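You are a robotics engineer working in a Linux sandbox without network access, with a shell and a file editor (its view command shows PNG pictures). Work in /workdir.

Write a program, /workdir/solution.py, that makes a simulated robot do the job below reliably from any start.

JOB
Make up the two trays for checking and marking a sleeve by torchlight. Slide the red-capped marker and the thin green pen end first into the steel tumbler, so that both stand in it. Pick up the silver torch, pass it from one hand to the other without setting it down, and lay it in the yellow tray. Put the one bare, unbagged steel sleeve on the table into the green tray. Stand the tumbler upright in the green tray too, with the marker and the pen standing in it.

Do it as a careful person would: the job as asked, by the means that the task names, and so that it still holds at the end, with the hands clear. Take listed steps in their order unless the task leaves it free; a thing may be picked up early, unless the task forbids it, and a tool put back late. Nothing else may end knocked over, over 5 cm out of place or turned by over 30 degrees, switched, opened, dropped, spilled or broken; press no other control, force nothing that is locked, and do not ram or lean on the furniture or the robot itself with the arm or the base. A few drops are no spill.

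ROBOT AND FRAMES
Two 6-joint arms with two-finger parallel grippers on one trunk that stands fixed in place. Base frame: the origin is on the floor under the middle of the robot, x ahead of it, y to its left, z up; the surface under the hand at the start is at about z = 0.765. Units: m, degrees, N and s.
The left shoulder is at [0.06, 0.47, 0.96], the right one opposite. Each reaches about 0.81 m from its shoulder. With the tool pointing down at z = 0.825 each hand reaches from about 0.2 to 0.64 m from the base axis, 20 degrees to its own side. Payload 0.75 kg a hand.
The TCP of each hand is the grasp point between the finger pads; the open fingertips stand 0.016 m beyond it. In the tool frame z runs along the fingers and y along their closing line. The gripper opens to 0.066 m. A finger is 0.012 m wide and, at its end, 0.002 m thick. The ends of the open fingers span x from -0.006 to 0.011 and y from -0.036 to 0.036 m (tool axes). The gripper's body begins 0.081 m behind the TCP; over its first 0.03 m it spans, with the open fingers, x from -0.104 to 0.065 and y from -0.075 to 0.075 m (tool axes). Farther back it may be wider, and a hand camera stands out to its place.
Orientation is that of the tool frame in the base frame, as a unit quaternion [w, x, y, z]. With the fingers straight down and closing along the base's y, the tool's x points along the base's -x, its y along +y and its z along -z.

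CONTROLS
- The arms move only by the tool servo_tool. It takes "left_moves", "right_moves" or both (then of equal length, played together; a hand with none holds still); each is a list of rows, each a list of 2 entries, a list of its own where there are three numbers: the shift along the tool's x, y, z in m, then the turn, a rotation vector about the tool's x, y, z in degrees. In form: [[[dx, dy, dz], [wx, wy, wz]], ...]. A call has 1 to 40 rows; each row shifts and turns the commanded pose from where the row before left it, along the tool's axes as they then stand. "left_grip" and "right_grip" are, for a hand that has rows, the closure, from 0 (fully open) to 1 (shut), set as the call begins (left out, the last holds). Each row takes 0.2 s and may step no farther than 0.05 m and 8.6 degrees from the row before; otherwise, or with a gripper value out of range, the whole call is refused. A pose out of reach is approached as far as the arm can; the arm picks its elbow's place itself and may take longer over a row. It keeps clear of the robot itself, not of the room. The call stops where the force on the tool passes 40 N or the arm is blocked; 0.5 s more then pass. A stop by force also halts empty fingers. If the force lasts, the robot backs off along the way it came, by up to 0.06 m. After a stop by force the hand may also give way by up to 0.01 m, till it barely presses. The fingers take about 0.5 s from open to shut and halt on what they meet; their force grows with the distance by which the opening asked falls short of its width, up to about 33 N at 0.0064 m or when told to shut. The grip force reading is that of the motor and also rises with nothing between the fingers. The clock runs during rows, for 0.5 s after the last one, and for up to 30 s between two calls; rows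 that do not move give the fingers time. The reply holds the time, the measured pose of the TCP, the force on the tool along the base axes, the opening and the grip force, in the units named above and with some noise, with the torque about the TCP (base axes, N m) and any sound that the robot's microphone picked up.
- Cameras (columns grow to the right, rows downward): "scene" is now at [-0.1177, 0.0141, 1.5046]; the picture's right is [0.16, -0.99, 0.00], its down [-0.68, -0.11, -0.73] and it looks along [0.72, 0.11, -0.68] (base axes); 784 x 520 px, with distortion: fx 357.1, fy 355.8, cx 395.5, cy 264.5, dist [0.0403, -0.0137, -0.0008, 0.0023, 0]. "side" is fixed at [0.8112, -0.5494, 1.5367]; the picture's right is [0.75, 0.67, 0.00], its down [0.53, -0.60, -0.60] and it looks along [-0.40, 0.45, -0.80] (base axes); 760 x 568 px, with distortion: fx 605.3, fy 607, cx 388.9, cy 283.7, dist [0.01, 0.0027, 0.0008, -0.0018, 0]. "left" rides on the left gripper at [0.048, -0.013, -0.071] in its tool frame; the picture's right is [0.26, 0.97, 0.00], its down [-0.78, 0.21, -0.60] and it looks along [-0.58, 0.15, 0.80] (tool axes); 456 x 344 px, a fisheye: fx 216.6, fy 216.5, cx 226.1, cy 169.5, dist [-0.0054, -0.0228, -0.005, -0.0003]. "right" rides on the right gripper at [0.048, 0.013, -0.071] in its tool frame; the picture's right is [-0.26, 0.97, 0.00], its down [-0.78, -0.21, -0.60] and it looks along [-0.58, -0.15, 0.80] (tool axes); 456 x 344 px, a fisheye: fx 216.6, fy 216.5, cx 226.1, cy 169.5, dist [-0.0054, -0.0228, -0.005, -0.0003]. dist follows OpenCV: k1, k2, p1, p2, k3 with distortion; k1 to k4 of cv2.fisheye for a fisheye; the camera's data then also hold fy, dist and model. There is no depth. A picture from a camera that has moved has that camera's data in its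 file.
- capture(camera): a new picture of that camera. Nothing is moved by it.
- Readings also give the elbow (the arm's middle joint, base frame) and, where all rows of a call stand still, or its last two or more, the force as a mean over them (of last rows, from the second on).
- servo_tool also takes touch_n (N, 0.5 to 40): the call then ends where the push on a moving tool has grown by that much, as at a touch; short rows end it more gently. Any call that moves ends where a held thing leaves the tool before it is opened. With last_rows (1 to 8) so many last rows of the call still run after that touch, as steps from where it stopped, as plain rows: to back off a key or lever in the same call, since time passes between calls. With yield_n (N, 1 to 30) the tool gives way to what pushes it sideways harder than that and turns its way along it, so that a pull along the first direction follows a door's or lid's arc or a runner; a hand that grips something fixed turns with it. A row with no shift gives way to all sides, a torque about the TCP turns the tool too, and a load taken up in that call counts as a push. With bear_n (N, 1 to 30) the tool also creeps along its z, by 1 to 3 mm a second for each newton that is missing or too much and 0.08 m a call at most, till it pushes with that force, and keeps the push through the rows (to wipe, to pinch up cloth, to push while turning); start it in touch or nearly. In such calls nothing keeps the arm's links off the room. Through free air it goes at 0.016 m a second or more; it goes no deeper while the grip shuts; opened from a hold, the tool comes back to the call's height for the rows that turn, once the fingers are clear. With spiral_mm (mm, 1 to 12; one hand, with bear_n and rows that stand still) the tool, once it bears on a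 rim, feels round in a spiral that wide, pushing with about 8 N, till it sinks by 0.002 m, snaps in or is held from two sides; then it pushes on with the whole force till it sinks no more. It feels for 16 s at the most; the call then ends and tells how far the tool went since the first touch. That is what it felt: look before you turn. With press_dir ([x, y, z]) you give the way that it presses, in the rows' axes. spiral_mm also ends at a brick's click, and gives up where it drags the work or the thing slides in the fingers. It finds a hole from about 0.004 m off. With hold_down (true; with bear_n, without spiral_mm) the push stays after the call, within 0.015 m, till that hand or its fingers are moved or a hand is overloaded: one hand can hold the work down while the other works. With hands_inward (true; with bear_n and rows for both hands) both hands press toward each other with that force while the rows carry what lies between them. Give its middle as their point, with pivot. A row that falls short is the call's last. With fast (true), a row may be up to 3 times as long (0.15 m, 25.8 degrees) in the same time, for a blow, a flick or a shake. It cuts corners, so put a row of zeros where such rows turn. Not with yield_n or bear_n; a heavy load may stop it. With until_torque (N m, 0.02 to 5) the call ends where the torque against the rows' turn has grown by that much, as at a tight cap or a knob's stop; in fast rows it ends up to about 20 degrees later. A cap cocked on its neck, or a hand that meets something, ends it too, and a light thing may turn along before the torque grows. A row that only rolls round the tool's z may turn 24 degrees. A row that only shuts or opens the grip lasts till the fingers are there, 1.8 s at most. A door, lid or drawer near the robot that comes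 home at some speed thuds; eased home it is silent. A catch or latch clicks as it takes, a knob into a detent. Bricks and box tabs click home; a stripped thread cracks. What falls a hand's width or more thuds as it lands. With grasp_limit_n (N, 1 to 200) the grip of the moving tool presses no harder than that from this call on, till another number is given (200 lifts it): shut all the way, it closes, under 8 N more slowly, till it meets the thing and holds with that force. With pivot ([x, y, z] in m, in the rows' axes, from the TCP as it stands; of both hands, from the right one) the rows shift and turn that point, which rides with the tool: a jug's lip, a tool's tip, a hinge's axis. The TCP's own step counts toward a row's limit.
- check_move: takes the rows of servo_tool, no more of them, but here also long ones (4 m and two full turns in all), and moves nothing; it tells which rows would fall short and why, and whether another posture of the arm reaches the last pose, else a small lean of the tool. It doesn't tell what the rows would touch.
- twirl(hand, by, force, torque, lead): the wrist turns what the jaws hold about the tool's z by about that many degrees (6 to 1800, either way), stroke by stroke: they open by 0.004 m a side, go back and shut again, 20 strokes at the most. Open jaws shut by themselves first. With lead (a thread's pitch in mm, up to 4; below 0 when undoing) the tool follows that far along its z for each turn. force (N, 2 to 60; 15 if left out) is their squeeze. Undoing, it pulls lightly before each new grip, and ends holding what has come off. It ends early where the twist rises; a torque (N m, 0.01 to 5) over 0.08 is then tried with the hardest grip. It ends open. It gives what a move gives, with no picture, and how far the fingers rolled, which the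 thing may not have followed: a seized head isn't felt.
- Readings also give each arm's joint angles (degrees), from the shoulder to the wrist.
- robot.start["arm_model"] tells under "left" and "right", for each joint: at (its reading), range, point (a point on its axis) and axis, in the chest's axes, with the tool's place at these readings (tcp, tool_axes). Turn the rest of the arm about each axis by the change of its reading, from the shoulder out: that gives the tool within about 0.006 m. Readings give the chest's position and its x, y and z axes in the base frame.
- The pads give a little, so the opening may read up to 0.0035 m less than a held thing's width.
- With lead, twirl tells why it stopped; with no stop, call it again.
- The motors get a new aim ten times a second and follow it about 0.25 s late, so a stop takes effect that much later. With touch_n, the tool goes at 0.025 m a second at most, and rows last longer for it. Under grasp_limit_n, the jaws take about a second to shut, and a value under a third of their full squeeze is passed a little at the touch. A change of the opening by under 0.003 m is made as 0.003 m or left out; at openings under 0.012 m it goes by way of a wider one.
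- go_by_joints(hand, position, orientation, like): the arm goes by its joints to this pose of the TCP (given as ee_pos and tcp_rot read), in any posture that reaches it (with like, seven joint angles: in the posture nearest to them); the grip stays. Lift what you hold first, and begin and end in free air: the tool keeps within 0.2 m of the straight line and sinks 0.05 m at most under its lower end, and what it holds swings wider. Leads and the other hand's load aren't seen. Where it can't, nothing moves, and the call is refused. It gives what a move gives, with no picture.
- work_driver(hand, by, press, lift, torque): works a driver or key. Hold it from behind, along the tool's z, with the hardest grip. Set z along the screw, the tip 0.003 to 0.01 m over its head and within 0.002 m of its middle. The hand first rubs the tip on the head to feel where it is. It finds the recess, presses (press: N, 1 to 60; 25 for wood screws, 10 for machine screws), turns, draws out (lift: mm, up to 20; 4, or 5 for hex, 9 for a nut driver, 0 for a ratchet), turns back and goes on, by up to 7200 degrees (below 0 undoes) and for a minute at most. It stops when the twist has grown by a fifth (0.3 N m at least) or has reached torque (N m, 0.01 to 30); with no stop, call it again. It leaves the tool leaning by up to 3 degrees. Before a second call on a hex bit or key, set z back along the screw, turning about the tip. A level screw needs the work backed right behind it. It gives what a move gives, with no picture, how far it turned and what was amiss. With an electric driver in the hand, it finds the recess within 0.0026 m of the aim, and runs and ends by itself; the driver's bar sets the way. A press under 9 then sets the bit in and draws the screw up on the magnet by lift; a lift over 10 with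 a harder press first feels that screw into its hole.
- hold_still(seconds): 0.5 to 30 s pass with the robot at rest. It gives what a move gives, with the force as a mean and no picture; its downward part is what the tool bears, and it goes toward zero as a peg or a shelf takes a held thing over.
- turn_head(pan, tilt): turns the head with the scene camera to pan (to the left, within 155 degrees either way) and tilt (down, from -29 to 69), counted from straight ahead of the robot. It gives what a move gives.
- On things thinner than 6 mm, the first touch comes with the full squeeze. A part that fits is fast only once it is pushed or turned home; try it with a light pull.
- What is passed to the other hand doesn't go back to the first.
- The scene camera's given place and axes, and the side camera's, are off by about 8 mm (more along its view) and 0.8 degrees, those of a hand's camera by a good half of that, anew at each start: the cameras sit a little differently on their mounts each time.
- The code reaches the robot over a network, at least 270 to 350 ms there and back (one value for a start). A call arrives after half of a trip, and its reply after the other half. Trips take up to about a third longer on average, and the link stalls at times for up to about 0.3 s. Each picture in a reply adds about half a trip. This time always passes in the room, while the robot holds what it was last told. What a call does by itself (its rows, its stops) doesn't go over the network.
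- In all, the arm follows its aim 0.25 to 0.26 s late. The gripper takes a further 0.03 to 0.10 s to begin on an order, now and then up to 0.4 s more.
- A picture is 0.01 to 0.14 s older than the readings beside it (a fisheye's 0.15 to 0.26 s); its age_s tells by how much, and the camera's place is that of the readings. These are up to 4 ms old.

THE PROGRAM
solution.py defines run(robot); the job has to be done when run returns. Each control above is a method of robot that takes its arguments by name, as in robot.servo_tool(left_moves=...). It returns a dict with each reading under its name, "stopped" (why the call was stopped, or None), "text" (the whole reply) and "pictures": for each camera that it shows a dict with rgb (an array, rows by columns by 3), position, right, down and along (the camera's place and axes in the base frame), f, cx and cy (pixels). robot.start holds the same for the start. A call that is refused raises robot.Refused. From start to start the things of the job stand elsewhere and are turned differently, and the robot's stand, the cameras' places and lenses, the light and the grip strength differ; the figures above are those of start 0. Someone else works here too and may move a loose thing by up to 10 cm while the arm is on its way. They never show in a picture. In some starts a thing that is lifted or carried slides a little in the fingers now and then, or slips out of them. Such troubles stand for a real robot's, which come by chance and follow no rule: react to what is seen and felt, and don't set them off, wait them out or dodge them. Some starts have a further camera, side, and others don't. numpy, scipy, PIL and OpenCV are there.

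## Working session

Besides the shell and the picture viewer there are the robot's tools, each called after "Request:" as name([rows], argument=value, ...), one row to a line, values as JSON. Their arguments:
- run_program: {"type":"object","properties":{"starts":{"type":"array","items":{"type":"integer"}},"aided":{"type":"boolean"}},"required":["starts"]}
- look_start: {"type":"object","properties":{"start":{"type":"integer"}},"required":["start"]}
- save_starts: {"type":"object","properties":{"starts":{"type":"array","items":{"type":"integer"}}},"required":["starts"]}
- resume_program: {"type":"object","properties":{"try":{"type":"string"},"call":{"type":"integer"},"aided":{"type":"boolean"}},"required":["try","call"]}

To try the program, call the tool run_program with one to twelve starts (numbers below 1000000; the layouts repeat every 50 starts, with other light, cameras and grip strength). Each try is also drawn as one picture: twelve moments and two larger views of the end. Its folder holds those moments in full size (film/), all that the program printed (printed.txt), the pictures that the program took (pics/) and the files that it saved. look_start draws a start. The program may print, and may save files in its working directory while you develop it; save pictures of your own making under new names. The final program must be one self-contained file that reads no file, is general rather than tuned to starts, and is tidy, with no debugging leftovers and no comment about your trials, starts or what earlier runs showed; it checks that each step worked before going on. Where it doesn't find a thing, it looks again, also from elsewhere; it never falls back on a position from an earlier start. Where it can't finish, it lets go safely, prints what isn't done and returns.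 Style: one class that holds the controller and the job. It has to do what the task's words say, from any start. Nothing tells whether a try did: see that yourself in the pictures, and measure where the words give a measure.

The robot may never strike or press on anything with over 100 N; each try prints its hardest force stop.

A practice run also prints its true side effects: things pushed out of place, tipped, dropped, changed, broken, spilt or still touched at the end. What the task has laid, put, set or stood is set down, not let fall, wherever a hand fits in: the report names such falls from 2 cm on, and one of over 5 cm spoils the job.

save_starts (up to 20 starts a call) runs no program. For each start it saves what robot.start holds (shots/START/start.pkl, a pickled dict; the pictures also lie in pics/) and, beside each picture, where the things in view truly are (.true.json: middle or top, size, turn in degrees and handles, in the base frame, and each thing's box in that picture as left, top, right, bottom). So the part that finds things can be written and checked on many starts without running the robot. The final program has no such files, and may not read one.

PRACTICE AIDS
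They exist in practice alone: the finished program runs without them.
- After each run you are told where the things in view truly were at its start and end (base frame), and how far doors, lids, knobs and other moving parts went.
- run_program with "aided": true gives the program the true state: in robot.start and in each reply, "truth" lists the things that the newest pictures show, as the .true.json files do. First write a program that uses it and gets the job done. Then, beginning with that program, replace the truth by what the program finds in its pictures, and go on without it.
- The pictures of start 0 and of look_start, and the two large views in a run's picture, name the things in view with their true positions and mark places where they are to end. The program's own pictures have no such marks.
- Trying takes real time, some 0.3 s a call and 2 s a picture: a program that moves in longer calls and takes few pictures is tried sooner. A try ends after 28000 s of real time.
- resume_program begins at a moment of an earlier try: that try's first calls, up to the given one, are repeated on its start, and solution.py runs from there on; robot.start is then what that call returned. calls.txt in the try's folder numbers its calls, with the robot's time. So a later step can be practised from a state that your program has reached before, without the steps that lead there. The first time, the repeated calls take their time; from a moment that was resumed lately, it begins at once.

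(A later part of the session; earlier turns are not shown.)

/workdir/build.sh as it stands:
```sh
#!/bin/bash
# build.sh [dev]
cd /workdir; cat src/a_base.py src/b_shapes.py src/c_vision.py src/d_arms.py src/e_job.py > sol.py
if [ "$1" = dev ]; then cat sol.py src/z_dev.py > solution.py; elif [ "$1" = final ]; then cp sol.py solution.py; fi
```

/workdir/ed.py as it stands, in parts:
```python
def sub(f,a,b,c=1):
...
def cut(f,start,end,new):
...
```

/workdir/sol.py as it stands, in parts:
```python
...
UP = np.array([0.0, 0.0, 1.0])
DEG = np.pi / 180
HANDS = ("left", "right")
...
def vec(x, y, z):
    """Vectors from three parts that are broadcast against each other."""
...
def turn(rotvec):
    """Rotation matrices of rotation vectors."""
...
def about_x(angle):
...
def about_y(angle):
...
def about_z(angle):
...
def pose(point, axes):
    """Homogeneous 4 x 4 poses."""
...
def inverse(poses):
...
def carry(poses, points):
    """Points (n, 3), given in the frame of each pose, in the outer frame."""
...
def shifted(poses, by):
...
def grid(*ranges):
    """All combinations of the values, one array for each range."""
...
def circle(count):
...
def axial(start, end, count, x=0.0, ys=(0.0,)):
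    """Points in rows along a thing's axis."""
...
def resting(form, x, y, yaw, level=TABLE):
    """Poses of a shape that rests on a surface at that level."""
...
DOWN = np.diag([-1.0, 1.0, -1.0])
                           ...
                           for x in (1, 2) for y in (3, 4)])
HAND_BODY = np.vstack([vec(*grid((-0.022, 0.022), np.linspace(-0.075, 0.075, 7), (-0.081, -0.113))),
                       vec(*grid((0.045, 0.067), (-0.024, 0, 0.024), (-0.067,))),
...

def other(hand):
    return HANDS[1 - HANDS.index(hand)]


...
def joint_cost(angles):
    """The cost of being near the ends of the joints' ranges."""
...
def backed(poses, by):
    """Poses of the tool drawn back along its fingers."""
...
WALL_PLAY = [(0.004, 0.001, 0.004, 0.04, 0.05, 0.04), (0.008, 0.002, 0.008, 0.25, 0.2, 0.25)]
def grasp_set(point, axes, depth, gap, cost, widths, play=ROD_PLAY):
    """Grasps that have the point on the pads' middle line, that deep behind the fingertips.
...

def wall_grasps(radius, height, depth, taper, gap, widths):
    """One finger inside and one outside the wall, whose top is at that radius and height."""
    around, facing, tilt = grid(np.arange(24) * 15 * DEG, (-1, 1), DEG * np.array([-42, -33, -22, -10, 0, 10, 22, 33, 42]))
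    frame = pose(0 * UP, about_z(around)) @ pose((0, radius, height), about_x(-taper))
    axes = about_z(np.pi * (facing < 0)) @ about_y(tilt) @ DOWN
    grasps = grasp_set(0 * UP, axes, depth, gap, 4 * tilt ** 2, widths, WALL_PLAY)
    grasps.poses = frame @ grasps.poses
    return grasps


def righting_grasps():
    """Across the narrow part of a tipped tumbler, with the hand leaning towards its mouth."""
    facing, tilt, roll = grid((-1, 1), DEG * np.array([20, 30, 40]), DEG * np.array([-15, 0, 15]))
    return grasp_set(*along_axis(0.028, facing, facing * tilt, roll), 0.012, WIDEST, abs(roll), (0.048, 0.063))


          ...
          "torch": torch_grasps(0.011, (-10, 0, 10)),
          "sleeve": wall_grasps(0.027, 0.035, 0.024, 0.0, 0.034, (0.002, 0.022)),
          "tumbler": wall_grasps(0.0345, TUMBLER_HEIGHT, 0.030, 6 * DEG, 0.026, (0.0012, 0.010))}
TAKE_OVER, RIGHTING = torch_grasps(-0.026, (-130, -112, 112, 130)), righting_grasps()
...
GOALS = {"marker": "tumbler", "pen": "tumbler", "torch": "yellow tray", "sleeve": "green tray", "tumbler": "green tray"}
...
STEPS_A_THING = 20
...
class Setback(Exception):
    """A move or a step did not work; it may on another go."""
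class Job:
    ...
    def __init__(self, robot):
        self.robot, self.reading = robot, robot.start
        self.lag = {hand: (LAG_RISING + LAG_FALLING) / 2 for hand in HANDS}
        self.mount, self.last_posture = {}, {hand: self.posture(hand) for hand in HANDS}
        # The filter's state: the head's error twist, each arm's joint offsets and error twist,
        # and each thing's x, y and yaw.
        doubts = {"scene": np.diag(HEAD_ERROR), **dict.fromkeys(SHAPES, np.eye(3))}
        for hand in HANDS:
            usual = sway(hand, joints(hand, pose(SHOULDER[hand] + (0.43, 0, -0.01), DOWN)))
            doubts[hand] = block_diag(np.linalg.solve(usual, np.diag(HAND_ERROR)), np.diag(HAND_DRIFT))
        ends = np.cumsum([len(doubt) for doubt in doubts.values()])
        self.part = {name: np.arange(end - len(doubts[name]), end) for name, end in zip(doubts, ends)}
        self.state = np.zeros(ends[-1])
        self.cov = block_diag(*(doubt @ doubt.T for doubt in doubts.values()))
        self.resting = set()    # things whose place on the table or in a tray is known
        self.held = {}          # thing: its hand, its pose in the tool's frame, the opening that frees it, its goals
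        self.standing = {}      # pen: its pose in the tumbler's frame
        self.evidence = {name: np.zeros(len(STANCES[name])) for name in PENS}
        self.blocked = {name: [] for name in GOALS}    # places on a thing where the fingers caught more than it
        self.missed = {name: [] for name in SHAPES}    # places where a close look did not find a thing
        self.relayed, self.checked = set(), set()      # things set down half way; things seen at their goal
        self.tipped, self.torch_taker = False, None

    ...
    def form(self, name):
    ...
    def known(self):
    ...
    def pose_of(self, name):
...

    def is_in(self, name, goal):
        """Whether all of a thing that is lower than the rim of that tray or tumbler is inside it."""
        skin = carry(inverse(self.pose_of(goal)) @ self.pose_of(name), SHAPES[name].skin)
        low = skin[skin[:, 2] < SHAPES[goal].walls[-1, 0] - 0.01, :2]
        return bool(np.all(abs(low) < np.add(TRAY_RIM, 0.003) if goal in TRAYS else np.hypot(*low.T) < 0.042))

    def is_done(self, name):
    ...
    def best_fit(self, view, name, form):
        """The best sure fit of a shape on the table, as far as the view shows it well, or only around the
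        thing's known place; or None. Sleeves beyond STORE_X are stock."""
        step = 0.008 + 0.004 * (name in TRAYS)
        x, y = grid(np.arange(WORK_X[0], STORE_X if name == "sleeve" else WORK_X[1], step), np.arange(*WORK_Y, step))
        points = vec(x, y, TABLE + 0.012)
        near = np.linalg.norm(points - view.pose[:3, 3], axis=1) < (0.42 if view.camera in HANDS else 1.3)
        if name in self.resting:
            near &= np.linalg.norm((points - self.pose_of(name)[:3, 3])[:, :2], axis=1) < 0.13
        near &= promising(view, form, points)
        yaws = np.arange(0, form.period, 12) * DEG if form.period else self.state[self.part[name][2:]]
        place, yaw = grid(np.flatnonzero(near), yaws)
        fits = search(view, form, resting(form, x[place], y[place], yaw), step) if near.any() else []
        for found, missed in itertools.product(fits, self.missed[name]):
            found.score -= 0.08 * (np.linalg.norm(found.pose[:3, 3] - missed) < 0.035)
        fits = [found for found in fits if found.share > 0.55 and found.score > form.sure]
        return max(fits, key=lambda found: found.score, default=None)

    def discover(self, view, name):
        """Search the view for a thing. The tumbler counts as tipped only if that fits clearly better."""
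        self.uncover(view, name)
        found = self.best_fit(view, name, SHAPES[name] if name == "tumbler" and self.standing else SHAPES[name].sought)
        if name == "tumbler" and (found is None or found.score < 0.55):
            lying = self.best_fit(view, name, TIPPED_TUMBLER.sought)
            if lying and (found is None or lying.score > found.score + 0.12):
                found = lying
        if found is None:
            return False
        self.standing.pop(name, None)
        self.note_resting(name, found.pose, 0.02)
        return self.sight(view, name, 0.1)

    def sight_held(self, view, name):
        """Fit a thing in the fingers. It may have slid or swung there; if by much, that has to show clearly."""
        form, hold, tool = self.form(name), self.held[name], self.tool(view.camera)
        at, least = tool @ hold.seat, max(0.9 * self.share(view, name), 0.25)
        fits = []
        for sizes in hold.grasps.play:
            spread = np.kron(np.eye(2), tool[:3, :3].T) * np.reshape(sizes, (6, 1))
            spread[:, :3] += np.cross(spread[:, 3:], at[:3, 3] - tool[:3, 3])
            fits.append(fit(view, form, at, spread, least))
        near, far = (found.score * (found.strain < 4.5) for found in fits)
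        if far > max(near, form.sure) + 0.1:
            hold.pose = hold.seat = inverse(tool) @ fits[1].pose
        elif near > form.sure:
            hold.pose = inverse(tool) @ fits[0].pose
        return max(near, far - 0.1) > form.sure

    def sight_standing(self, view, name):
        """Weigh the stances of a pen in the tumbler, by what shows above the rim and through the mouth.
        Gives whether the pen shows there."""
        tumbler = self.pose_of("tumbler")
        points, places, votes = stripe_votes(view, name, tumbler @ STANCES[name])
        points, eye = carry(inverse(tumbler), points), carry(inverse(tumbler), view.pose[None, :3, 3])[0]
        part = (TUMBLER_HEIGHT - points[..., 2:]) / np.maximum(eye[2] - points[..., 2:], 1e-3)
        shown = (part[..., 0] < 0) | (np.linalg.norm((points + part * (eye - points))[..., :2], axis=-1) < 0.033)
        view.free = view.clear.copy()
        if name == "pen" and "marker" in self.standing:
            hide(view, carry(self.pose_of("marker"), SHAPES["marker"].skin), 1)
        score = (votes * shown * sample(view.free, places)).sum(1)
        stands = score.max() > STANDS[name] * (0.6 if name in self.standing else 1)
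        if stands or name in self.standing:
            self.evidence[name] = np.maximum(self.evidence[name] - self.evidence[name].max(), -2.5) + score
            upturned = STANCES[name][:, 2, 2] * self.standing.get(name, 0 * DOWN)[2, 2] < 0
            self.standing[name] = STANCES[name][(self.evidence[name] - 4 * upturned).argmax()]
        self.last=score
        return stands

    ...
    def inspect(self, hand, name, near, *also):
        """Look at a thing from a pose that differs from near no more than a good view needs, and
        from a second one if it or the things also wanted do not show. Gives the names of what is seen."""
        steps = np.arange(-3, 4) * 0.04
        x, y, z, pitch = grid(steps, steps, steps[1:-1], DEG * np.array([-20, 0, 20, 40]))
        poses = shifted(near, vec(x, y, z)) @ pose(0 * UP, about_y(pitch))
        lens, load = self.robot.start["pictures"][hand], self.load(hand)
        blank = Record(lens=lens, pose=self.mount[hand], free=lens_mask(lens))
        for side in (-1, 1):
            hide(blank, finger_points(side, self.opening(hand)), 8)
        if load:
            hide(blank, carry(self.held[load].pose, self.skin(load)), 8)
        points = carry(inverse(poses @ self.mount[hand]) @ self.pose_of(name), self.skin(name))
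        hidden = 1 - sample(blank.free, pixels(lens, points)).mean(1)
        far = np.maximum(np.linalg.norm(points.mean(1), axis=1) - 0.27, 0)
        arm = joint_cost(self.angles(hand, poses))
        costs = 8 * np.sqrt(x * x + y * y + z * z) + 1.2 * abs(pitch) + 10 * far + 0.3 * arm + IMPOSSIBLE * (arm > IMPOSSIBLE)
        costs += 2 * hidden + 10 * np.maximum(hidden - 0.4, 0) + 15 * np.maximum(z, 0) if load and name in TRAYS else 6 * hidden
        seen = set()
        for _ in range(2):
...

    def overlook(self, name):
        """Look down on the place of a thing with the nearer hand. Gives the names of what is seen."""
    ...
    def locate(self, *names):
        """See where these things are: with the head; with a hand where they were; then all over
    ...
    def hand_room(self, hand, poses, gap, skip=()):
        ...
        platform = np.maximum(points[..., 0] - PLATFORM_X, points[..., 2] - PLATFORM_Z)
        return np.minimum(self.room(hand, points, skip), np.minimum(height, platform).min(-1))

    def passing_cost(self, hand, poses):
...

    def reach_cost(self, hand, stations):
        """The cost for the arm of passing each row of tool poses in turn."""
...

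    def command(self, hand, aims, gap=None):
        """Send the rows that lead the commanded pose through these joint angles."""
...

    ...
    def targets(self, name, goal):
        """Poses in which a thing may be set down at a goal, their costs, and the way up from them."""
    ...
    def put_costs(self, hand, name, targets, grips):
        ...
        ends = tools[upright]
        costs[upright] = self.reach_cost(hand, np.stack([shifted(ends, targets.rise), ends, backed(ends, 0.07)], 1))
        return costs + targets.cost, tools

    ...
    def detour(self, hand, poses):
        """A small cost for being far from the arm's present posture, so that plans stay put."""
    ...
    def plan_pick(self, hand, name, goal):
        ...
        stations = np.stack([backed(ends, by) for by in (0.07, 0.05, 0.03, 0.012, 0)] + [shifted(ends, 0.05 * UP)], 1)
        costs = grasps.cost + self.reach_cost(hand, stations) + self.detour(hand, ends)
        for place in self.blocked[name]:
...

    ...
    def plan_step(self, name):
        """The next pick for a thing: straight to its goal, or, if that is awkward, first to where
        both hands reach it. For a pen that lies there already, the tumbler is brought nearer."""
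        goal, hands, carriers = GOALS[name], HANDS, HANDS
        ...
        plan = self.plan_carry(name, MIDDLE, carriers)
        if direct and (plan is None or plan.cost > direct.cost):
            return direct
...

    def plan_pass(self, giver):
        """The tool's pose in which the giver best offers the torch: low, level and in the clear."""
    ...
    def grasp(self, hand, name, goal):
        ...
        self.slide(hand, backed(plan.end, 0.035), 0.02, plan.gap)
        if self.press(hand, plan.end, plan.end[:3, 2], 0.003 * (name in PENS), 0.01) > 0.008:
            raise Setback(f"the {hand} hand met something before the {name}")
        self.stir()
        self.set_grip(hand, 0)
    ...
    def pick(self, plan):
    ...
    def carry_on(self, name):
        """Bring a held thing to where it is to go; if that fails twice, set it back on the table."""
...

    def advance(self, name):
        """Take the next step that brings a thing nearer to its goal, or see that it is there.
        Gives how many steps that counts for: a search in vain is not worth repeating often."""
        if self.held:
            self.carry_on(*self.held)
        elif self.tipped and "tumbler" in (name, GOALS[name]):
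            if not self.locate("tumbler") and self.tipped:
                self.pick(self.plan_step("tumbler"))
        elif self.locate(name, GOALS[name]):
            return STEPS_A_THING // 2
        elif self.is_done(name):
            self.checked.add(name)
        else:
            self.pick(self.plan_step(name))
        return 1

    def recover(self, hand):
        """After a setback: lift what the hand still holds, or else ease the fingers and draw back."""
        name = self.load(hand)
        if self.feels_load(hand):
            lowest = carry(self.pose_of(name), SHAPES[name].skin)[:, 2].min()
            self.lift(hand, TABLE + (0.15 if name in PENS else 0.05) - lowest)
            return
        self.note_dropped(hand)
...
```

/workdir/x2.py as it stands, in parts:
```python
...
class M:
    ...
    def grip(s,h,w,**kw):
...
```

```bash
cd /workdir && cat src/z_dev.py; cat ed.py; cat mock.py; cat lg.sh sh.sh; cat exp_tail.py; cat rp.py; ls
```

```text
# ================= development tail
import pickle, time, traceback
STAGE = "all"
NAMES={'marker pen':'marker','pen':'pen','torch':'torch','bare steel sleeve':'sleeve','steel tumbler':'tumbler','green bore-ok tray':'green tray','yellow sample tray':'yellow tray'}
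_fit=fit; FITS=[]
def fit(view,form,at,spread,least=.5):
    f=_fit(view,form,at,spread,least); FITS.append((form,at,f)); return f
def r1(v,k=1): return np.round(np.asarray(v,float),k).tolist()
class Spy:
    def __init__(s,robot): s._r=robot; s.n=0; s.truth={}; s.start=robot.start; s.Refused=robot.Refused
    def __getattr__(s,k):
        f=getattr(s._r,k)
        def g(**kw):
            s.n+=1; r=f(**kw)
            if k=='capture': s.truth={NAMES[t['name']]:t for t in r.get('truth') or [] if t['name'] in NAMES and 'centre' in t}
            return r
        return g
class Dev(Job):
    def __init__(s,robot):
        s.out=open('log.txt','w'); s.rec=[]; s.t0=time.time(); super().__init__(Spy(robot))
    def log(s,*a): print(f'[{s.robot.n}]',*a,*([round(time.time()-s.t0),round(time.process_time()),s.reading['time_s']] if a[0]=='=====' else []),file=s.out,flush=True)
    def rep(s,tag,hand,goal):
        t=s.tool(hand); s.log(tag,hand,r1(goal[:3,3],3),'err',r1((t-goal)[:3,3]*1000),r1(turn_of(t[:3,:3]@goal[:3,:3].T)/DEG),'q',r1(s.posture(hand)/DEG,0),'F',s.reading[hand+'_contact_force'],'w',s.opening(hand),s.reading[hand+'_grasp_force'])
    def slide(s,hand,goal,*a,**k):
        try: return super().slide(hand,goal,*a,**k)
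        finally: s.rep('slide',hand,goal)
    def travel(s,hand,goal,*a,**k):
        try: super().travel(hand,goal,*a,**k)
        finally: s.rep('travel',hand,goal)
    def press(s,hand,goal,*a):
        r=super().press(hand,goal,*a); s.rep('pressed',hand,goal); return r
    def set_grip(s,hand,gap):
        super().set_grip(hand,gap); s.log('grip',hand,round(gap,3),'->',s.opening(hand),s.reading[hand+'_grasp_force'],'F',s.reading[hand+'_contact_force'])
    def plan_pick(s,hand,name,goal):
        p=super().plan_pick(hand,name,goal); s.log('plan_pick',hand,name,goal,p and (round(float(p.cost),2),'gap',float(p.gap),'z',r1(p.end[:3,2],2),'x',r1(p.end[:3,0],2))); return p
    def attempt(s,step,*a):
        def g(*a):
            try: return step(*a)
            except Setback as e: s.log('RECOVER',e); raise
        return super().attempt(g,*a)
    def sight_standing(s,v,n):
        r=super().sight_standing(v,n); s.st[n]=round(float(s.last.max()),2); return r
    def is_gone(s,hand,name):
        del FITS[:]; r=super().is_gone(hand,name); s.log('GONE?',name,r,round(float(s.share(s.v,name)),2),[(round(float(f.score),2),round(float(f.strain),1)) for _,_,f in FITS])
        cv2.imwrite(f'o{s.robot.n:03d}_{hand}.jpg',cv2.resize(s.v.lens['rgb'][...,::-1],None,fx=2,fy=2,interpolation=cv2.INTER_CUBIC)); return r
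    def take_view(s,camera):
        s.v=super().take_view(camera); return s.v
    def look(s,camera,*wanted):
        before=pickle.dumps({k:getattr(s,k) for k in('reading','state','cov','resting','held','standing','mount','last_posture','torch_taker','evidence','blocked','missed','tipped','checked','relayed') if k!='reading' or 'pictures' not in s.reading or not s.reading['pictures']})
        del FITS[:]; s.st={}; seen=super().look(camera,*wanted); v=s.v; T=s.robot.truth
        s.rec.append(dict(n=s.robot.n,camera=camera,wanted=wanted,before=before,pic={k:x for k,x in v.lens.items() if k!='rgb'},truth=T,seen=seen,tool={h:s.tool(h) for h in HANDS},at={n:s.pose_of(n) for n in s.known()},pose=v.pose))
        e=s.state[s.part[camera]] if camera=='scene' else np.r_[(s.tool(camera)-s.read_pose(camera))[:3,3],turn_of(s.tool(camera)[:3,:3]@s.read_pose(camera)[:3,:3].T)]; s.log('LOOK',camera,wanted[:2],'d',r1(e[:3]*1000),'e',r1(e[3:]/DEG))
        im=cv2.resize(v.lens['rgb'][...,::-1],None,fx=2,fy=2,interpolation=cv2.INTER_CUBIC); m=cv2.resize(v.clear,None,fx=2,fy=2,interpolation=cv2.INTER_NEAREST)==0; im[m,0]=im[m,0]//2+50
        for n in SHAPES:
            F=[f for form,at,f in FITS if form is SHAPES[n] or form is SHAPES[n].sought or n=='tumbler' and (form is TIPPED_TUMBLER or form is TIPPED_TUMBLER.sought)]
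            if not F and n not in s.standing: continue
            txt=''
            if n in s.known():
                at=s.pose_of(n); c=carry(at,np.array([[0,0,SHAPES[n].walls[[0,-1],0].mean()]]))[0]
                if n in T: txt=f"est-true {r1((c-T[n]['centre'])*1000)} tilt {T[n].get('tilt')}"
                if n in s.held: h=s.held[n].pose; txt+=f' held {r1(h[:3,3]*1000)} axis {r1(h[:3,2],3)}'
                P=marks(v,s.form(n),at)[0]; txt+=' TIPPED'*s.is_tipped(n)
                for u in pixels(v.lens,carry(inverse(v.pose)@at,P)): cv2.circle(im,tuple((((u+.5)*2-.5)*8).round().astype(int).tolist()),8,(255,0,255) if n in seen else (0,255,255),-1,cv2.LINE_AA,3)
            s.log('    ',n,'ok' if n in seen else 'MISS',[(round(float(f.score),2),round(float(f.share),2),round(float(f.strain),1)) for f in (F if len(F)<3 else F[:1]+sorted(F[1:-1],key=lambda f:-f.score)[:2]+F[-1:])],s.st.get(n,''),txt)
        cv2.imwrite(f'o{s.robot.n:03d}_{camera}.jpg',im)
        return seen
    def advance(s,name):
        if name!=getattr(s,'now',0): s.log('=====',name); s.now=name
        return super().advance(name)
def run(robot):
    j=Dev(robot)
    try: j.run()
    except SystemExit: pass
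    except Exception: j.log(traceback.format_exc()); print(traceback.format_exc()[-700:])
    pickle.dump(j.rec,open('rec.pkl','wb')); j.log('time',j.reading['time_s'],time.time()-j.t0)
def sub(f,a,b,c=1):
    f={'A':'src/a_base.py','B':'src/b_shapes.py','V':'src/c_vision.py','D':'src/d_arms.py','J':'src/e_job.py','Z':'src/z_dev.py'}.get(f,f)
    s=open(f).read(); assert s.count(a)>=1,(f,a); assert c==0 or s.count(a)==1,('many',a); open(f,'w').write(s.replace(a,b))
def cut(f,start,end,new):
    f={'A':'src/a_base.py','B':'src/b_shapes.py','V':'src/c_vision.py','D':'src/d_arms.py','J':'src/e_job.py','Z':'src/z_dev.py'}.get(f,f)
    s=open(f).read(); assert s.count(start)==1,(start,s.count(start)); i=s.index(start); j=s.index(end,i+len(start)) if end else len(s); open(f,'w').write(s[:i]+new+s[j:])
from ev0 import *
import sol
VERB=len(sys.argv)>2
class Refused(Exception): pass
class Mock:
    Refused=Refused
    def __init__(s,st):
        s.start=pickle.load(open(f'shots/{st}/start.pkl','rb')); s.T=start_truth(st); s.r={k:v for k,v in s.start.items() if k!='pictures'}; s.t=0; s.n=0; s.cmd={}; s.min={}
    def turn_head(s,pan,tilt): s.r=dict(s.r); s.r['head pan, tilt']=[pan,tilt]; return s.r
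    def servo_tool(s,**k):
        j=s.job; s.r=dict(s.r); s.n+=1
        for h in HANDS:
            if h+'_moves' not in k: continue
            rows=np.array(k[h+'_moves'],float); s.t+=.2*len(rows)+.9
            assert np.linalg.norm(rows[:,0],axis=1).max()<=.05 and np.linalg.norm(rows[:,1],axis=1).max()<=8.6,rows
            if h not in s.cmd: s.cmd[h]=forward(h,joints(h,j.read_pose(h))-(LAG_RISING+LAG_FALLING)/2)
            P=[]
            for d,w in rows: s.cmd[h]=s.cmd[h]@pose(d,turn(w*DEG)); P.append(s.cmd[h])
            q=joints(h,np.array(P))+j.lag[h]; P=forward(h,q)
            s.min['q']=min(s.min.get('q',(99,)),(round(np.minimum(q-LOWEST,HIGHEST-q).min()/DEG),int(np.minimum(q-LOWEST,HIGHEST-q).min(0).argmin()),j.now))
            if j.known() and j.free:
                n=j.load(h); room=j.hand_room(h,P,j.opening(h),[n])
                if n: room=np.minimum(room,j.room(h,carry(P@j.held[n].pose,j.skin(n)),[n]))
                k0=room.argmin(); room=room.min()
                if room<.012 and VERB: print('   ',round(room*1000),j.now,h[0],j.why,f'{k0}/{len(P)}',n,P[k0][:3,3].round(3).tolist())
                s.min['room']=min(s.min.get('room',(99,)),(round(room*1000),j.now,h[0],j.why,f'{k0}/{len(P)}',bool(n)))
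            s.r[h+'_ee_pos']=P[-1][:3,3]; s.r[h+'_tcp_rot']=np.roll(Rotation.from_matrix(P[-1][:3,:3]).as_quat(),1)
            if h+'_grip' in k:
                g=k[h+'_grip']; s.r[h+'_grip_width']=(1-g)*WIDEST if g<1 else np.mean((RIGHTING if j.is_tipped(j.want) else GRASPS[j.want]).widths); s.r[h+'_grasp_force']=25*(g>=1)
        return s.r
class MJ(Job):
    now='';free=0
    def __init__(s,r): super().__init__(r); r.job=s; s.out=[]; s.looks=0
    def calibrate(s,h): s.mount[h]=inverse(s.read_pose(h))@camera_pose(s.robot.start['pictures'][h])
    def look(s,camera,*wanted):
        s.looks+=1
        if camera=='scene':
            for n in SHAPES:
                if n not in s.known(): s.note_resting(n,s.robot.T[n],.01)
        return set(s.known())
    def is_gone(s,h,n): return False
    def travel(s,*a,**k): s.free=1; s.why=sys._getframe(1).f_code.co_name+'<'+sys._getframe(2).f_code.co_name; super().travel(*a,**k); s.free=0
    def grasp(s,h,n,g): s.want=n; s.now=n; return super().grasp(h,n,g)
    def approach(s,h,n,g):
        p=super().approach(h,n,g); s.out.append(f"{h[0].upper()}{n[:3]}{'>M' if g==MIDDLE else ''} {p.cost:.0f}"); return p
    def inspect(s,h,n,near,*a):
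        r=super().inspect(h,n,near,*a)
        if a and a[0] in('sleeve','tumbler','torch') and a[0] in s.held: s.out[-1]+=' h%.0f'%(1000*(carry(s.pose_of(a[0]),SHAPES[a[0]].skin)[:,2].min()-TABLE))
        return r
    def release(s,n,g): s.robot.T[n]=s.pose_of(n); super().release(n,g)
if __name__=='__main__':
  import traceback
  for st in eval(sys.argv[1]):
    r=Mock(st); j=MJ(r); t0=time.time()
    sol.print=lambda *a: j.out.append(' '.join(map(str,a)))
    try: j.run()
    except Exception: j.out.append(traceback.format_exc()[-500:])
    print(st,' | '.join(j.out).replace('Done: both trays are made up.',''),'q',*r.min['q'],*(r.min['room'][:5] if r.min['room'][0]<10 else ''),flush=True)
#!/bin/bash
# lg.sh run from to : compact log
awk -v a=${2:-0} -v b=${3:-9999} '{n=substr($1,2)+0} n>=a && n<=b' runs/$1*/log.txt | sed -e 's/np.float64//g; s/; the commanded pose.*//; s/<run_path>.//; s/, /,/g; s/  */ /g' | cut -c1-${4:-200}
#!/bin/bash
# sh.sh run cols scale start:n ...
R=$1; C=$2; S=$3; shift 3; F=""
for a in "$@"; do s=${a%:*}; n=${a#*:}; ./lg.sh ${R}_start$s $n $n 170 | grep -v RECOVER | sed "s/^/$s/"; F="$F $(ls runs/${R}_start$s/o$(printf %03d $n)*)"; done
python3 mont.py v/a.png $C $S $F

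# ---- experiment
import glob,json
def restore(robot,d,n):
    j=Dev(robot); R={r['n']:r for r in pickle.load(open(f'/workdir/runs/{d}/rec.pkl','rb'))}
    for k,v in pickle.loads(R[n]['before']).items():
        if k!='reading': setattr(j,k,v)
    P={}
    for h in HANDS:
        f=f'/workdir/runs/{d}/pics/000_{h}.'; p=json.load(open(f+'json')); p={k:np.array(v) if isinstance(v,list) else v for k,v in p.items()}; p['rgb']=cv2.imread(f+'png')[...,::-1].copy(); P[h]=p
    j.robot.start=dict(robot.start,pictures=P); j.lens=P; j.robot.n=n
    return j
def run(robot):
    j=restore(robot,*RESUME)
    try: experiment(j)
    except Exception: j.log(traceback.format_exc()); print(traceback.format_exc()[-700:])
    pickle.dump(j.rec,open('rec.pkl','wb'))
"""replay helpers"""
from ev0 import *
import sol,os,types
class Unp(pickle.Unpickler): pass
def runs(pat): return sorted(d for p in pat.split(',') for d in glob.glob(f'runs/{p}*') if os.path.exists(d+'/rec.pkl'))
def recs(d):
    R=pickle.load(open(d+'/rec.pkl','rb')); F=sorted(f for f in glob.glob(d+'/pics/*.png') if '/000_' not in f); F.sort(key=lambda f:int(f.split('/')[-1].split('_')[0]))
    C=[int(l.split()[0]) for l in open(d+'/calls.txt') if l.strip().endswith('capture')]; F=dict(zip(C,F))
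    for r in R:
        f=F[r['n']]
        assert r['camera'] in f,(r['n'],f); r['file']=f; r['run']=d[5:]
    return R
def picture(r): return dict(r['pic'],rgb=cv2.imread(r['file'])[...,::-1].copy())
def true_pose(n,t,like=None):
    c=np.array(t['centre'])
    if n in PENS:
        if c[2]<0.78: return resting(SHAPES[n],*c[:2],t['yaw']*DEG)
        return None
    if n=='torch': return resting(SHAPES[n],*c[:2],t['yaw']*DEG,TABLE+.002*(c[2]>9)) if c[2]<.79 else None
    h=SHAPES[n].walls[-1,0]/2
    return resting(SHAPES[n],*c[:2],t['yaw']*DEG,TABLE if c[2]-h<.7665 else c[2]-h) if c[2]-h<.772 and t['tilt']<5 else None
class Fake:
    Refused=Exception
    def __init__(s,r): s.r=r; s.start=pickle.loads(r['before']).get('reading') or pickle.load(open('shots/0/start.pkl','rb'))
    def capture(s,camera): return {'pictures':{camera:picture(s.r)}}
def job_at(r,cls=Job):
    j=cls(Fake(r))
    for k,v in pickle.loads(r['before']).items(): setattr(j,k,v)
    return j

def pic_of(d,n):
    F=sorted(f for f in glob.glob(d+'/pics/*.png') if '/000_' not in f); F.sort(key=lambda f:int(f.split('/')[-1].split('_')[0]))
    C=[int(l.split()[0]) for l in open(d+'/calls.txt') if l.strip().endswith('capture')]
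    return dict(zip(C,F))[n]
build.sh
ed.py
eh.py
et.py
et2.py
ev0.py
ev1.py
ev2.py
exp1.py
exp_tail.py
fit0.py
geo.py
hl.py
hm.py
hm2.py
lg.sh
m1.txt
m2.txt
mock.py
mont.py
orc.py
p1.py
p2.py
p3.py
p4.py
pics
rp.py
runs
sag.py
sc.py
sh.sh
shots
sm.py
sol.py
solution.py
src
src_old1
src_old2
st.py
st2.py
st3.py
stand.pkl
start0
t.py
t2.py
tab.py
tab2.py
tg.py
v
x1.py
x2.py
x3.py
```

```bash
cd /workdir && cat tg.py sm.py; ls runs | tr '\n' ' '; python3 tg.py 012,013,014 tumbler | cut -c1-220
```

```text
import sys,re,glob,numpy as np
name=sys.argv[2]
for d in sorted(sum([glob.glob(f'runs/{p}*') for p in sys.argv[1].split(',')],[])):
    L=open(d+'/log.txt').read().replace('np.float64','').split('\n'); plan=None; ok=True
    for i,l in enumerate(L):
        if 'plan_pick' in l and f' {name} ' in l and "'z'" in l and l.split()[3]==name: plan=l
        elif 'plan_pick' in l and "'z'" in l: plan=None
        m=re.match(r'\[(\d+)\] grip (\w+) 0 -> (\S+) (\S+)',l)
        if m and plan and float(m.group(3))>0.0005:
            z=np.array(eval(re.search(r"'z', (\[.*?\])",plan).group(1))); x=np.array(eval(re.search(r"'x', (\[.*?\])",plan).group(1)))
            out=f"{d[5:]} {m.group(1):>3} {m.group(2)[0]} tilt {np.degrees(np.arcsin(x[2])):4.0f} w {m.group(3)} F {m.group(4)} "
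            for k in L[i+1:i+40]:
                if re.search(r'\] grip ',k): break
                w=re.search(r'\] (slide|travel) .* w (\S+) ',k)
                if w: out+=f' {float(w.group(2))*1000:.1f}'
                t=re.search(r'est-true (\[.*?\]) tilt (\d+) held',k)
                if t and name in k: out+=f" <t{t.group(2)} {np.round(eval(t.group(1))).astype(int).tolist()}>".replace(', ',',')
                if 'RECOVER' in k: out+=' '+k.split('RECOVER')[1][-28:]; break
            print(out)
# summary of a run: per look, errors of the wanted thing
import sys,re,glob
for d in sorted(sum([glob.glob(f'runs/{p}*') for p in sys.argv[1].split(',')],[])):
    print('==',d[5:]); out=[]; want=None
    for l in open(d+'/log.txt'):
        m=re.match(r'\[(\d+)\] (.*)',l)
        if not m: continue
        n,t=m.groups(); t=t.strip()
        if t.startswith('====='): out.append('\n'+t.split()[1]+':')
        elif t.startswith('RECOVER'): out.append(f'!!{n} {t[8:60]};')
        elif t.startswith('LOOK'): cam=t.split()[1][0]; want=re.findall(r"'([a-z ]+)'",t); out.append(f'{n}{cam}')
        elif t.startswith('pressed'): e=re.search(r'err \[(.*?)\]',t).group(1).split(', '); out.append(f'P({float(e[2]):.0f})')
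        elif ' MISS ' in t and any(t.startswith(w) for w in want): out[-1]+='x'+t[:3]
        elif 'est-true' in t and cam!='s' and (want and t.startswith(want[0]) or 'held' in t):
            e=[float(v) for v in re.search(r'est-true \[(.*?)\]',t).group(1).split(',')]; out[-1]+=('h' if 'held' in t else '')+'[%.0f,%.0f,%.0f]'%tuple(e)
    print(' '.join(out).replace('-0,','0,').replace('-0]','0]'))
003_start0 004_start0 004_start1 004_start6 005_start6 006_start36 007_start0 007_start39 008_start51 008_start52 008_start53 008_start54 008_start55 008_start56 008_start57 008_start58 008_start59 008_start60 008_start61 008_start62 009_start4 010_start50 010_start52 010_start62 010_start71 010_start81 010_start89 011_start50 011_start52 012_start51 012_start53 012_start54 012_start55 012_start56 012_start57 012_start58 012_start59 012_start60 012_start61 012_start62 012_start63 013_start54 014_start54 014_start57 014_start58 014_start59 014_start62 014_start84 012_start51 125 l tilt  -22 w 0.003 F 32.8  3.0 <t2 [2,5,0]> 3.0 <t1 [0,3,-2]> 3.0 3.0 3.0
012_start53 123 r tilt  -33 w 0.004 F 32.9  4.0 <t1 [2,-2,1]> 4.0 4.0 4.0
012_start53 143 l tilt  -10 w 0.0152 F 33.8  ed to 0.015 m on the tumbler
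012_start53 155 l tilt    0 w 0.0023 F 33.1  2.3 <t1 [3,4,2]> 2.3 <t2 [4,3,3]> 2.3 2.3 2.3
012_start54 169 l tilt  -33 w 0.0043 F 32.1  2.0 <t38 [12,-37,34]> 2.0 <t37 [29,-34,30]> 2.0 2.0 2.0
012_start55 145 l tilt  -42 w 0.0046 F 33.1  4.5 <t3 [-10,3,-1]> 4.5 <t16 [-1,0,0]> 4.5 <t5 [0,-2,-2]>  does not see the green tray
012_start56 174 l tilt  -10 w 0.0042 F 19.6  3.8 <t3 [1,4,0]> 3.8 <t1 [-1,4,0]> 3.8 3.8 3.8
012_start57 151 r tilt  -42 w 0.0049 F 32.6  4.6 <t3 [0,-1,0]> 4.6 4.6 4.6
012_start57 172 l tilt    0 w 0.0035 F 33.1  3.5 <t1 [-2,1,-4]> 3.5 <t4 [1,4,1]> 3.5 3.5 3.5
012_start60 128 l tilt  -22 w 0.0043 F 21.0  4.3 <t2 [1,4,1]> 4.2 <t2 [2,2,-1]> 4.2 4.1 4.1
012_start61 124 l tilt  -22 w 0.0125 F 32.6  ed to 0.013 m on the tumbler
012_start61 136 l tilt  -22 w 0.004 F 33.1  2.7 <t6 [2,5,0]> 2.7 <t2 [-1,4,1]> 2.7 2.7 2.7
012_start62 119 l tilt  -42 w 0.0062 F 19.8  0.0 pose is now the measured one
012_start63 125 l tilt  -22 w 0.0036 F 26.1  3.6 <t2 [8,6,0]> 3.6 <t1 [7,6,0]> 3.6 3.6 3.6
013_start54 173 l tilt  -33 w 0.0056 F 32.2  4.3 <t7 [-24,14,12]> 4.3 <t8 [-24,14,12]> 4.1 4.3
013_start54 192 l tilt  -33 w 0.007 F 31.5  4.3 <t4 [0,4,0]> 4.3 <t4 [0,4,-1]> 4.3 4.3
013_start54 211 l tilt  -33 w 0.0041 F 32.0  4.1 <t3 [-1,4,-2]> 4.1 <t1 [0,4,0]> 4.1 4.1
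013_start54 227 l tilt  -42 w 0.0049 F 31.7  4.3 <t4 [-9,7,5]> 4.3 <t3 [-7,7,12]> 4.3 4.3
013_start54 244 l tilt  -42 w 0.0063 F 31.7  6.1 <t2 [-3,5,5]> 6.1 <t1 [-4,6,4]> 6.1 6.1
014_start57 124 r tilt  -42 w 0.0119 F 33.2  ed to 0.012 m on the tumbler
014_start57 140 r tilt   33 w 0.0076 F 32.9  7.0 6.7 <t2 [5,-2,0]> 6.5 6.5 6.5
014_start57 162 l tilt  -10 w 0.0035 F 32.9  3.5 <t4 [0,2,0]> 3.5 <t1 [0,3,0]> 3.2 3.2 3.2
014_start58 143 l tilt   33 w 0.0083 F 33.4  5.8 5.8 <t8 [-4,2,1]> 5.1 <t14 [-1,0,0]> 5.1 5.1 5.1
014_start59 120 l tilt  -22 w 0.0037 F 26.3  3.7 <t2 [5,5,1]> 3.7 <t0 [3,4,-1]> 3.7 3.7 3.7
014_start62 123 l tilt  -42 w 0.011 F 19.4  ed to 0.011 m on the tumbler
014_start62 137 l tilt  -42 w 0.0162 F 19.7  ed to 0.016 m on the tumbler
014_start62 151 l tilt  -42 w 0.0131 F 19.3  ed to 0.013 m on the tumbler
014_start62 165 l tilt  -42 w 0.0062 F 19.9  5.8 5.8 <t3 [-2,6,-6]> 5.8 <t41 [0,0,1]> 5.8 5.8 5.8
014_start84 270 l tilt  -22 w 0.0041 F 23.3  4.1 <t3 [0,3,0]> 4.1 <t1 [-1,2,3]> 4.1 4.1 4.1
```

```bash
cd /workdir && rm -rf src_old3 && cp -r src src_old3 && cat > p5.py <<'EOF'
from ed import *
# 1 tipped only from close by
sub('J','''        """Search the view for a thing. The tumbler counts as tipped only if that fits clearly better."""''',
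'''        """Search the view for a thing. The tumbler counts as tipped only if that clearly shows from close by."""''')
sub('J','''        if name == "tumbler" and (found is None or found.score < 0.55):''','''        if name == "tumbler" and view.camera in HANDS and (found is None or found.score < 0.55):''')
# 2 stateless in-hand fit
cut('J','''        near, far = (found.score * (found.strain < 4.5) for found in fits)''','''    def sight_standing''',
'''        fits[1].score -= 0.08 + 0.015 * fits[1].strain ** 2
        found = max(fits, key=lambda found: found.score * (found.strain < 4.5))
        seen = found.score > form.sure and found.strain < 4.5
        if seen:
            hold.pose = inverse(tool) @ found.pose
        return seen

''')
# 3 boxes
cut('D','HAND_BODY = np.vstack(','''

def other''','''# The rail, the camera and the motor of a hand, each from one corner to the other, and points on them and the wrist.
HAND_BOXES = np.array([[(-0.022, -0.075, -0.113), (0.022, 0.075, -0.081)],
                       [(0.030, -0.024, -0.110), (0.067, 0.024, -0.067)],
                       [(-0.104, -0.023, -0.135), (-0.022, 0.023, -0.087)]])
HAND_BODY = np.vstack([vec(*grid(*map(np.linspace, low, high, counts)))
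                       for (low, high), counts in zip(HAND_BOXES, ((2, 7, 2), (2, 3, 2), (4, 2, 2)))]
                      + [0.04 * circle(6) + z * UP for z in (-0.15, -0.2, -0.24)])
''')
sub('J','''        return np.minimum(self.room(hand, points, skip), np.minimum(height, platform).min(-1))
''','''        room = np.minimum(self.room(hand, points, skip), np.minimum(height, platform).min(-1))
        for pen in self.standing if "tumbler" in {*self.known()} - {*skip} else ():
            ends = carry(inverse(poses) @ self.pose_of(pen), axial(-0.07, 0.07, 8))[..., None, :]
            outside = np.maximum(HAND_BOXES[:, 0] - ends, ends - HAND_BOXES[:, 1]).max(-1)
            room = np.minimum(room, outside.min((-1, -2)) - 0.004)
        return room
''')
sub('J','''> 0.008:
            raise Setback(f"the {hand} hand met something before the {name}")''','''> 0.008:
            self.blocked[name].append(plan.grip[:3, 3])
            raise Setback(f"the {hand} hand met something before the {name}")''')
sub('J','# places on a thing where the fingers caught more than it','# places on a thing where the fingers met something else')
# 4 heavy sleeve
cut('J','    def reach_cost(','    def command','''    def reach_cost(self, hand, stations, load=None):
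        """The cost for the arm of passing each row of tool poses in turn. The sleeve is heavy for a stretched arm."""
        angles = self.angles(hand, stations)
        burden = (load == "sleeve") * np.clip((64 - angles[..., 2] / DEG) / 3, 0, 4) ** 2
        return (joint_cost(angles) + burden).max(-1) + 2 * (np.diff(angles, axis=-2)[..., 3:] ** 2).sum((-1, -2))

''')
sub('J','''        costs[upright] = self.reach_cost(hand, np.stack([shifted(ends, targets.rise), ends, backed(ends, 0.07)], 1))''',
'''        stations = np.stack([shifted(ends, targets.rise), ends, backed(ends, 0.07)], 1)
        costs[upright] = self.reach_cost(hand, stations, name)''')
sub('J','costs = grasps.cost + self.reach_cost(hand, stations) + self.detour(hand, ends)','costs = grasps.cost + self.reach_cost(hand, stations, name) + self.detour(hand, ends)')
# 5 wall grasps centred on the chord
cut('D','def wall_grasps','def righting','''def wall_grasps(radius, height, depth, taper, tilts, gap, widths):
    """One finger inside and one outside the wall, whose top is at that radius and height.
    The part of the pads below the top lies evenly about the tangent point."""
    around, facing, tilt = grid(np.arange(24) * 15 * DEG, (-1, 1), DEG * np.unique([tilts, np.negative(tilts)]))
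    frame = pose(0 * UP, about_z(around)) @ pose((0, radius, height), about_x(-taper))
    axes = about_z(np.pi * (facing < 0)) @ about_y(tilt) @ DOWN
    grasps = grasp_set(vec(0, 0, -0.5 * depth * np.cos(tilt)), axes, 0.5 * depth, gap, 4 * tilt ** 2, widths, WALL_PLAY)
    grasps.poses = frame @ grasps.poses
    return grasps


''')
sub('D','wall_grasps(0.027, 0.035, 0.024, 0.0, 0.034,','wall_grasps(0.027, 0.035, 0.024, 0.0, (0, 10, 22, 33, 42), 0.034,')
sub('D','TUMBLER_HEIGHT, 0.030, 6 * DEG, 0.026,','TUMBLER_HEIGHT, 0.030, 6 * DEG, (0, 10, 22, 33), 0.026,')
sub('J','''        steps = np.arange(-3, 4) * 0.04
        x, y, z, pitch = grid(steps, steps, steps[1:-1], DEG * np.array([-20, 0, 20, 40]))
        poses = shifted(near, vec(x, y, z)) @ pose(0 * UP, about_y(pitch))
        lens, load = self.robot.start["pictures"][hand], self.load(hand)
''','''        lens, load, steps = self.robot.start["pictures"][hand], self.load(hand), np.arange(-3, 4) * 0.04
        pitches = (-20, -10, 0, 10, 20) if load == "tumbler" else (-20, 0, 20, 40)
        x, y, z, pitch = grid(steps, steps, steps[1:-1], DEG * np.array(pitches))
        poses = shifted(near, vec(x, y, z)) @ pose(0 * UP, about_y(pitch))
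''')
# 6 no plan -> close look
sub('J','''                if name in self.resting:
                    self.missed[name].append(self.pose_of(name)[:3, 3])
                    self.resting.remove(name)
                raise''','''                self.note_missed(name)
                raise''')
sub('J','''    def is_in(self''','''    def note_missed(self, name):
        """A close look has not found a thing at its place."""
        if name in self.resting:
            self.missed[name].append(self.pose_of(name)[:3, 3])
            self.resting.remove(name)

    def is_in(self''')
cut('J','''        if direct and (plan is None or plan.cost > direct.cost):''','''    def plan_pass''','''        return direct if direct and (plan is None or plan.cost > direct.cost) else plan

''')
sub('J','''both hands reach it. For a pen that lies there already, the tumbler is brought nearer."""''','''both hands reach it. For a pen that lies there already, the tumbler is brought nearer. None if there is none."""''')
cut('J','    def advance(','    def recover','''    def advance(self, name):
        """Take the next step that brings a thing nearer to its goal, or see that it is there.
        Gives how many steps that counts for: a search in vain is not worth repeating often."""
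        if self.tipped and GOALS[name] == "tumbler":
            name = "tumbler"
        if self.held:
            self.carry_on(*self.held)
        elif self.locate(name, GOALS[name]):
            return STEPS_A_THING // 2
        elif self.is_done(name):
            self.checked.add(name)
        elif self.tipped and GOALS[name] == "tumbler":
            return 1
        elif plan := self.plan_step(name):
            self.pick(plan)
        else:
            print(f"Setback: neither hand can take the {name}.")
            if name not in self.overlook(name):
                self.note_missed(name)
            return STEPS_A_THING // 4
        return 1

''')
sub('J','''        self.last=score
''','')
sub('Z','''        r=super().sight_standing(v,n); s.st[n]=round(float(s.last.max()),2); return r''','''        e=s.evidence[n].copy(); r=super().sight_standing(v,n); s.st[n]=round(float((s.evidence[n]-np.maximum(e-e.max(),-2.5)).max()),2) if (s.evidence[n]!=e).any() else 'low'; return r''')
EOF
python3 p5.py && ./build.sh && (python3 mock.py "range(0,20)" > m1.txt & python3 mock.py "range(20,40)" > m2.txt; wait; cat m1.txt m2.txt)
```

```text
0 Rmar 2 | Rpen 2 | Ltor 0 | Rtor 3 h45 | Lsle 4 h59 | Setback: neither hand can take the tumbler. | Setback: neither hand can take the tumbler. | Setback: neither hand can take the tumbler. | Setback: neither hand can take the tumbler. | Not done: the tumbler is not seen in the green tray. q 12 1 marker
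1 Rmar 6 | Rpen 1 | Ltor 0 | Rtor 3 h64 | Lsle 1 h99 | Ltum 1 h99 |  q 9 1 pen
2 Rmar>M 4 | Lmar 1 | Lpen 3 | Ltor 0 | Rtor 3 h140 | Lsle 2 h99 | Ltum 5 h59 |  q 10 1 marker
3 Rmar 2 | Rpen 2 | Ltor 0 | Rtor 2 h36 | Lsle 4 h59 | Rtum>M 5 | Ltum 1 h59 |  q 6 2 pen
4 Rmar 2 | Rpen 2 | Ltor 0 | Rtor 3 h44 | Lsle 1 h99 | Ltum 5 h59 |  q 10 1 pen
5 Rmar 4 | Rpen 6 | Ltor 0 | Rtor 3 h43 | Lsle 3 h99 | Ltum 6 h59 |  q 3 1 marker
6 Rmar 2 | Rpen 1 | Ltor 0 | Rtor 3 h45 | Lsle 1 h59 | Ltum 3 h55 |  q 6 2 tumbler
7 Rmar 2 | Rpen 2 | Ltor 1 | Rtor 2 h45 | Lsle 2 h59 | Rtum>M 7 | Ltum 1 h59 |  q 6 2 tumbler
8 Rmar 1 | Rpen 2 | Ltor 0 | Rtor 2 h44 | Lsle 1 h99 | Ltum 4 h54 |  q 6 2 tumbler
9 Rmar 3 | Rpen 4 | Ltor 0 | Rtor 3 h45 | Lsle 1 h51 | Ltum 1 h59 |  q 4 1 pen
10 Rmar 2 | Rpen 2 | Ltor 0 | Rtor 2 h44 | Lsle 3 h99 | Ltum 1 h99 |  q 10 1 pen
11 Rmar 2 | Rpen 3 | Ltor 0 | Rtor 2 h36 | Lsle 0 h89 | Ltum 3 h59 |  q 7 1 marker
12 Rmar 3 | Rpen 4 | Ltor 0 | Rtor 3 h44 | Lsle 1 h99 | Setback: neither hand can take the tumbler. | Setback: neither hand can take the tumbler. | Setback: neither hand can take the tumbler. | Setback: neither hand can take the tumbler. | Not done: the tumbler is not seen in the green tray. q 5 1 pen
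13 Rmar 2 | Rpen 3 | Ltor 0 | Rtor 2 h45 | Lsle 0 h88 | Ltum 1 h55 |  q 4 1 pen
14 Rmar 2 | Rpen 2 | Ltor 0 | Rtor 3 h44 | Lsle 1 h99 | Ltum 7 h99 |  q 6 2 tumbler
15 Rmar 3 | Rpen 2 | Ltor 0 | Rtor 2 h44 | Lsle 1 h99 | Ltum 4 h59 |  q 7 1 marker
16 Rmar 3 | Rpen 3 | Ltor 0 | Rtor 3 h44 | Lsle 1 h99 | Ltum 11 h99 |  q 2 2 tumbler
17 Rmar 2 | Rpen 3 | Ltor 0 | Rtor 3 h80 | Lsle 1 h99 | Ltum 3 h59 |  q 5 1 pen
18 Rmar 2 | Lpen 4 | Ltor 0 | Rtor 2 h44 | Lsle 1 h99 | Ltum 9 h54 |  q 5 2 tumbler
19 Rmar 2 | Rpen 1 | Ltor 0 | Rtor 3 h59 | Lsle 3 h99 | Ltum 11 h59 |  q 3 2 tumbler
20 Rmar 2 | Rpen 3 | Ltor 0 | Rtor 2 h44 | Lsle 1 h59 | Setback: neither hand can take the tumbler. | Setback: neither hand can take the tumbler. | Setback: neither hand can take the tumbler. | Setback: neither hand can take the tumbler. | Not done: the tumbler is not seen in the green tray. q 12 1 pen
21 Rmar 2 | Rpen 3 | Ltor 0 | Rtor 3 h45 | Rsle>M 1 | Lsle 5 h59 | Setback: neither hand can take the tumbler. | Setback: neither hand can take the tumbler. | Setback: neither hand can take the tumbler. | Setback: neither hand can take the tumbler. | Not done: the tumbler is not seen in the green tray. q 7 1 pen
22 Rmar 2 | Rpen 2 | Ltor 0 | Rtor 2 h44 | Lsle 0 h59 | Ltum 6 h59 |  q 7 1 marker
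23 Rmar 2 | Rpen 2 | Ltor 0 | Rtor 2 h36 | Lsle 1 h99 | Rtum>M 6 | Ltum 1 h59 |  q 5 1 pen
24 Rmar 3 | Rpen 3 | Ltor 0 | Rtor 3 h59 | Lsle 3 h99 | Ltum 14 h56 |  q 1 2 tumbler
25 Lmar 2 | Lpen 2 | Ltor 0 | Rtor 2 h44 | Lsle 0 h59 | Ltum 4 h59 |  q 11 1 marker
26 Rmar 3 | Rpen 3 | Ltor 0 | Rtor 3 h44 | Lsle 1 h99 | Ltum 4 h59 |  q 6 1 pen
27 Rmar 3 | Rpen 3 | Ltor 0 | Rtor 3 h44 | Lsle 1 h99 | Ltum 4 h59 |  q 8 1 pen
28 Rmar 2 | Rpen 1 | Ltor 0 | Rtor 3 h44 | Lsle 5 h59 | Rtum>M 7 | Ltum 1 h94 |  q 7 2 tumbler
29 Rmar 2 | Rpen 2 | Ltor 0 | Rtor 3 h44 | Lsle 3 h59 | Rtum>M 4 | Ltum 1 h56 |  q 12 2 
30 Rmar 2 | Rpen 2 | Ltor 0 | Rtor 3 h45 | Lsle 1 h89 | Ltum 2 h99 |  q 9 1 marker
31 Rmar 3 | Rpen 1 | Ltor 1 | Rtor 2 h60 | Rsle 4 h59 | Rtum 4 h59 |  q -5 2 
32 Rmar 2 | Rpen 3 | Ltor 0 | Rtor 3 h61 | Lsle 4 h59 | Rtum>M 12 | Ltum 1 h59 |  q 3 2 tumbler
33 Rmar>M 11 | Lmar 1 | Lpen 3 | Ltor 0 | Rtor 4 h60 | Lsle 0 h59 | Ltum 3 h59 |  q 2 2 marker
34 Rmar 1 | Rpen 2 | Ltor 0 | Rtor 2 h44 | Lsle 11 h59 | Ltum 1 h59 |  q 6 1 pen 1 sleeve l grasp<grasp 3/4
35 Rmar 2 | Rpen 2 | Ltor 0 | Rtor 3 h45 | Lsle 2 h99 | Rtum>M 3 | Ltum 1 h54 |  q 7 2 tumbler
36 Rmar 3 | Rpen 1 | Ltor 0 | Rtor 3 h108 | Lsle 1 h59 | Ltum 3 h59 |  q 12 1 marker
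37 Rmar 1 | Rpen 3 | Ltor 0 | Rtor 2 h44 | Lsle 1 h59 | Ltum 11 h59 |  q 3 2 tumbler
38 Lmar 5 | Lpen 3 | Ltor 0 | Rtor 4 h44 | Lsle 0 h88 | Ltum 6 h95 |  q 6 1 marker
39 Lmar 3 | Lpen 2 | Ltor 2 | Rtor 5 h47 | Lsle 0 h59 | Ltum 4 h56 |  q 7 1 torch
```

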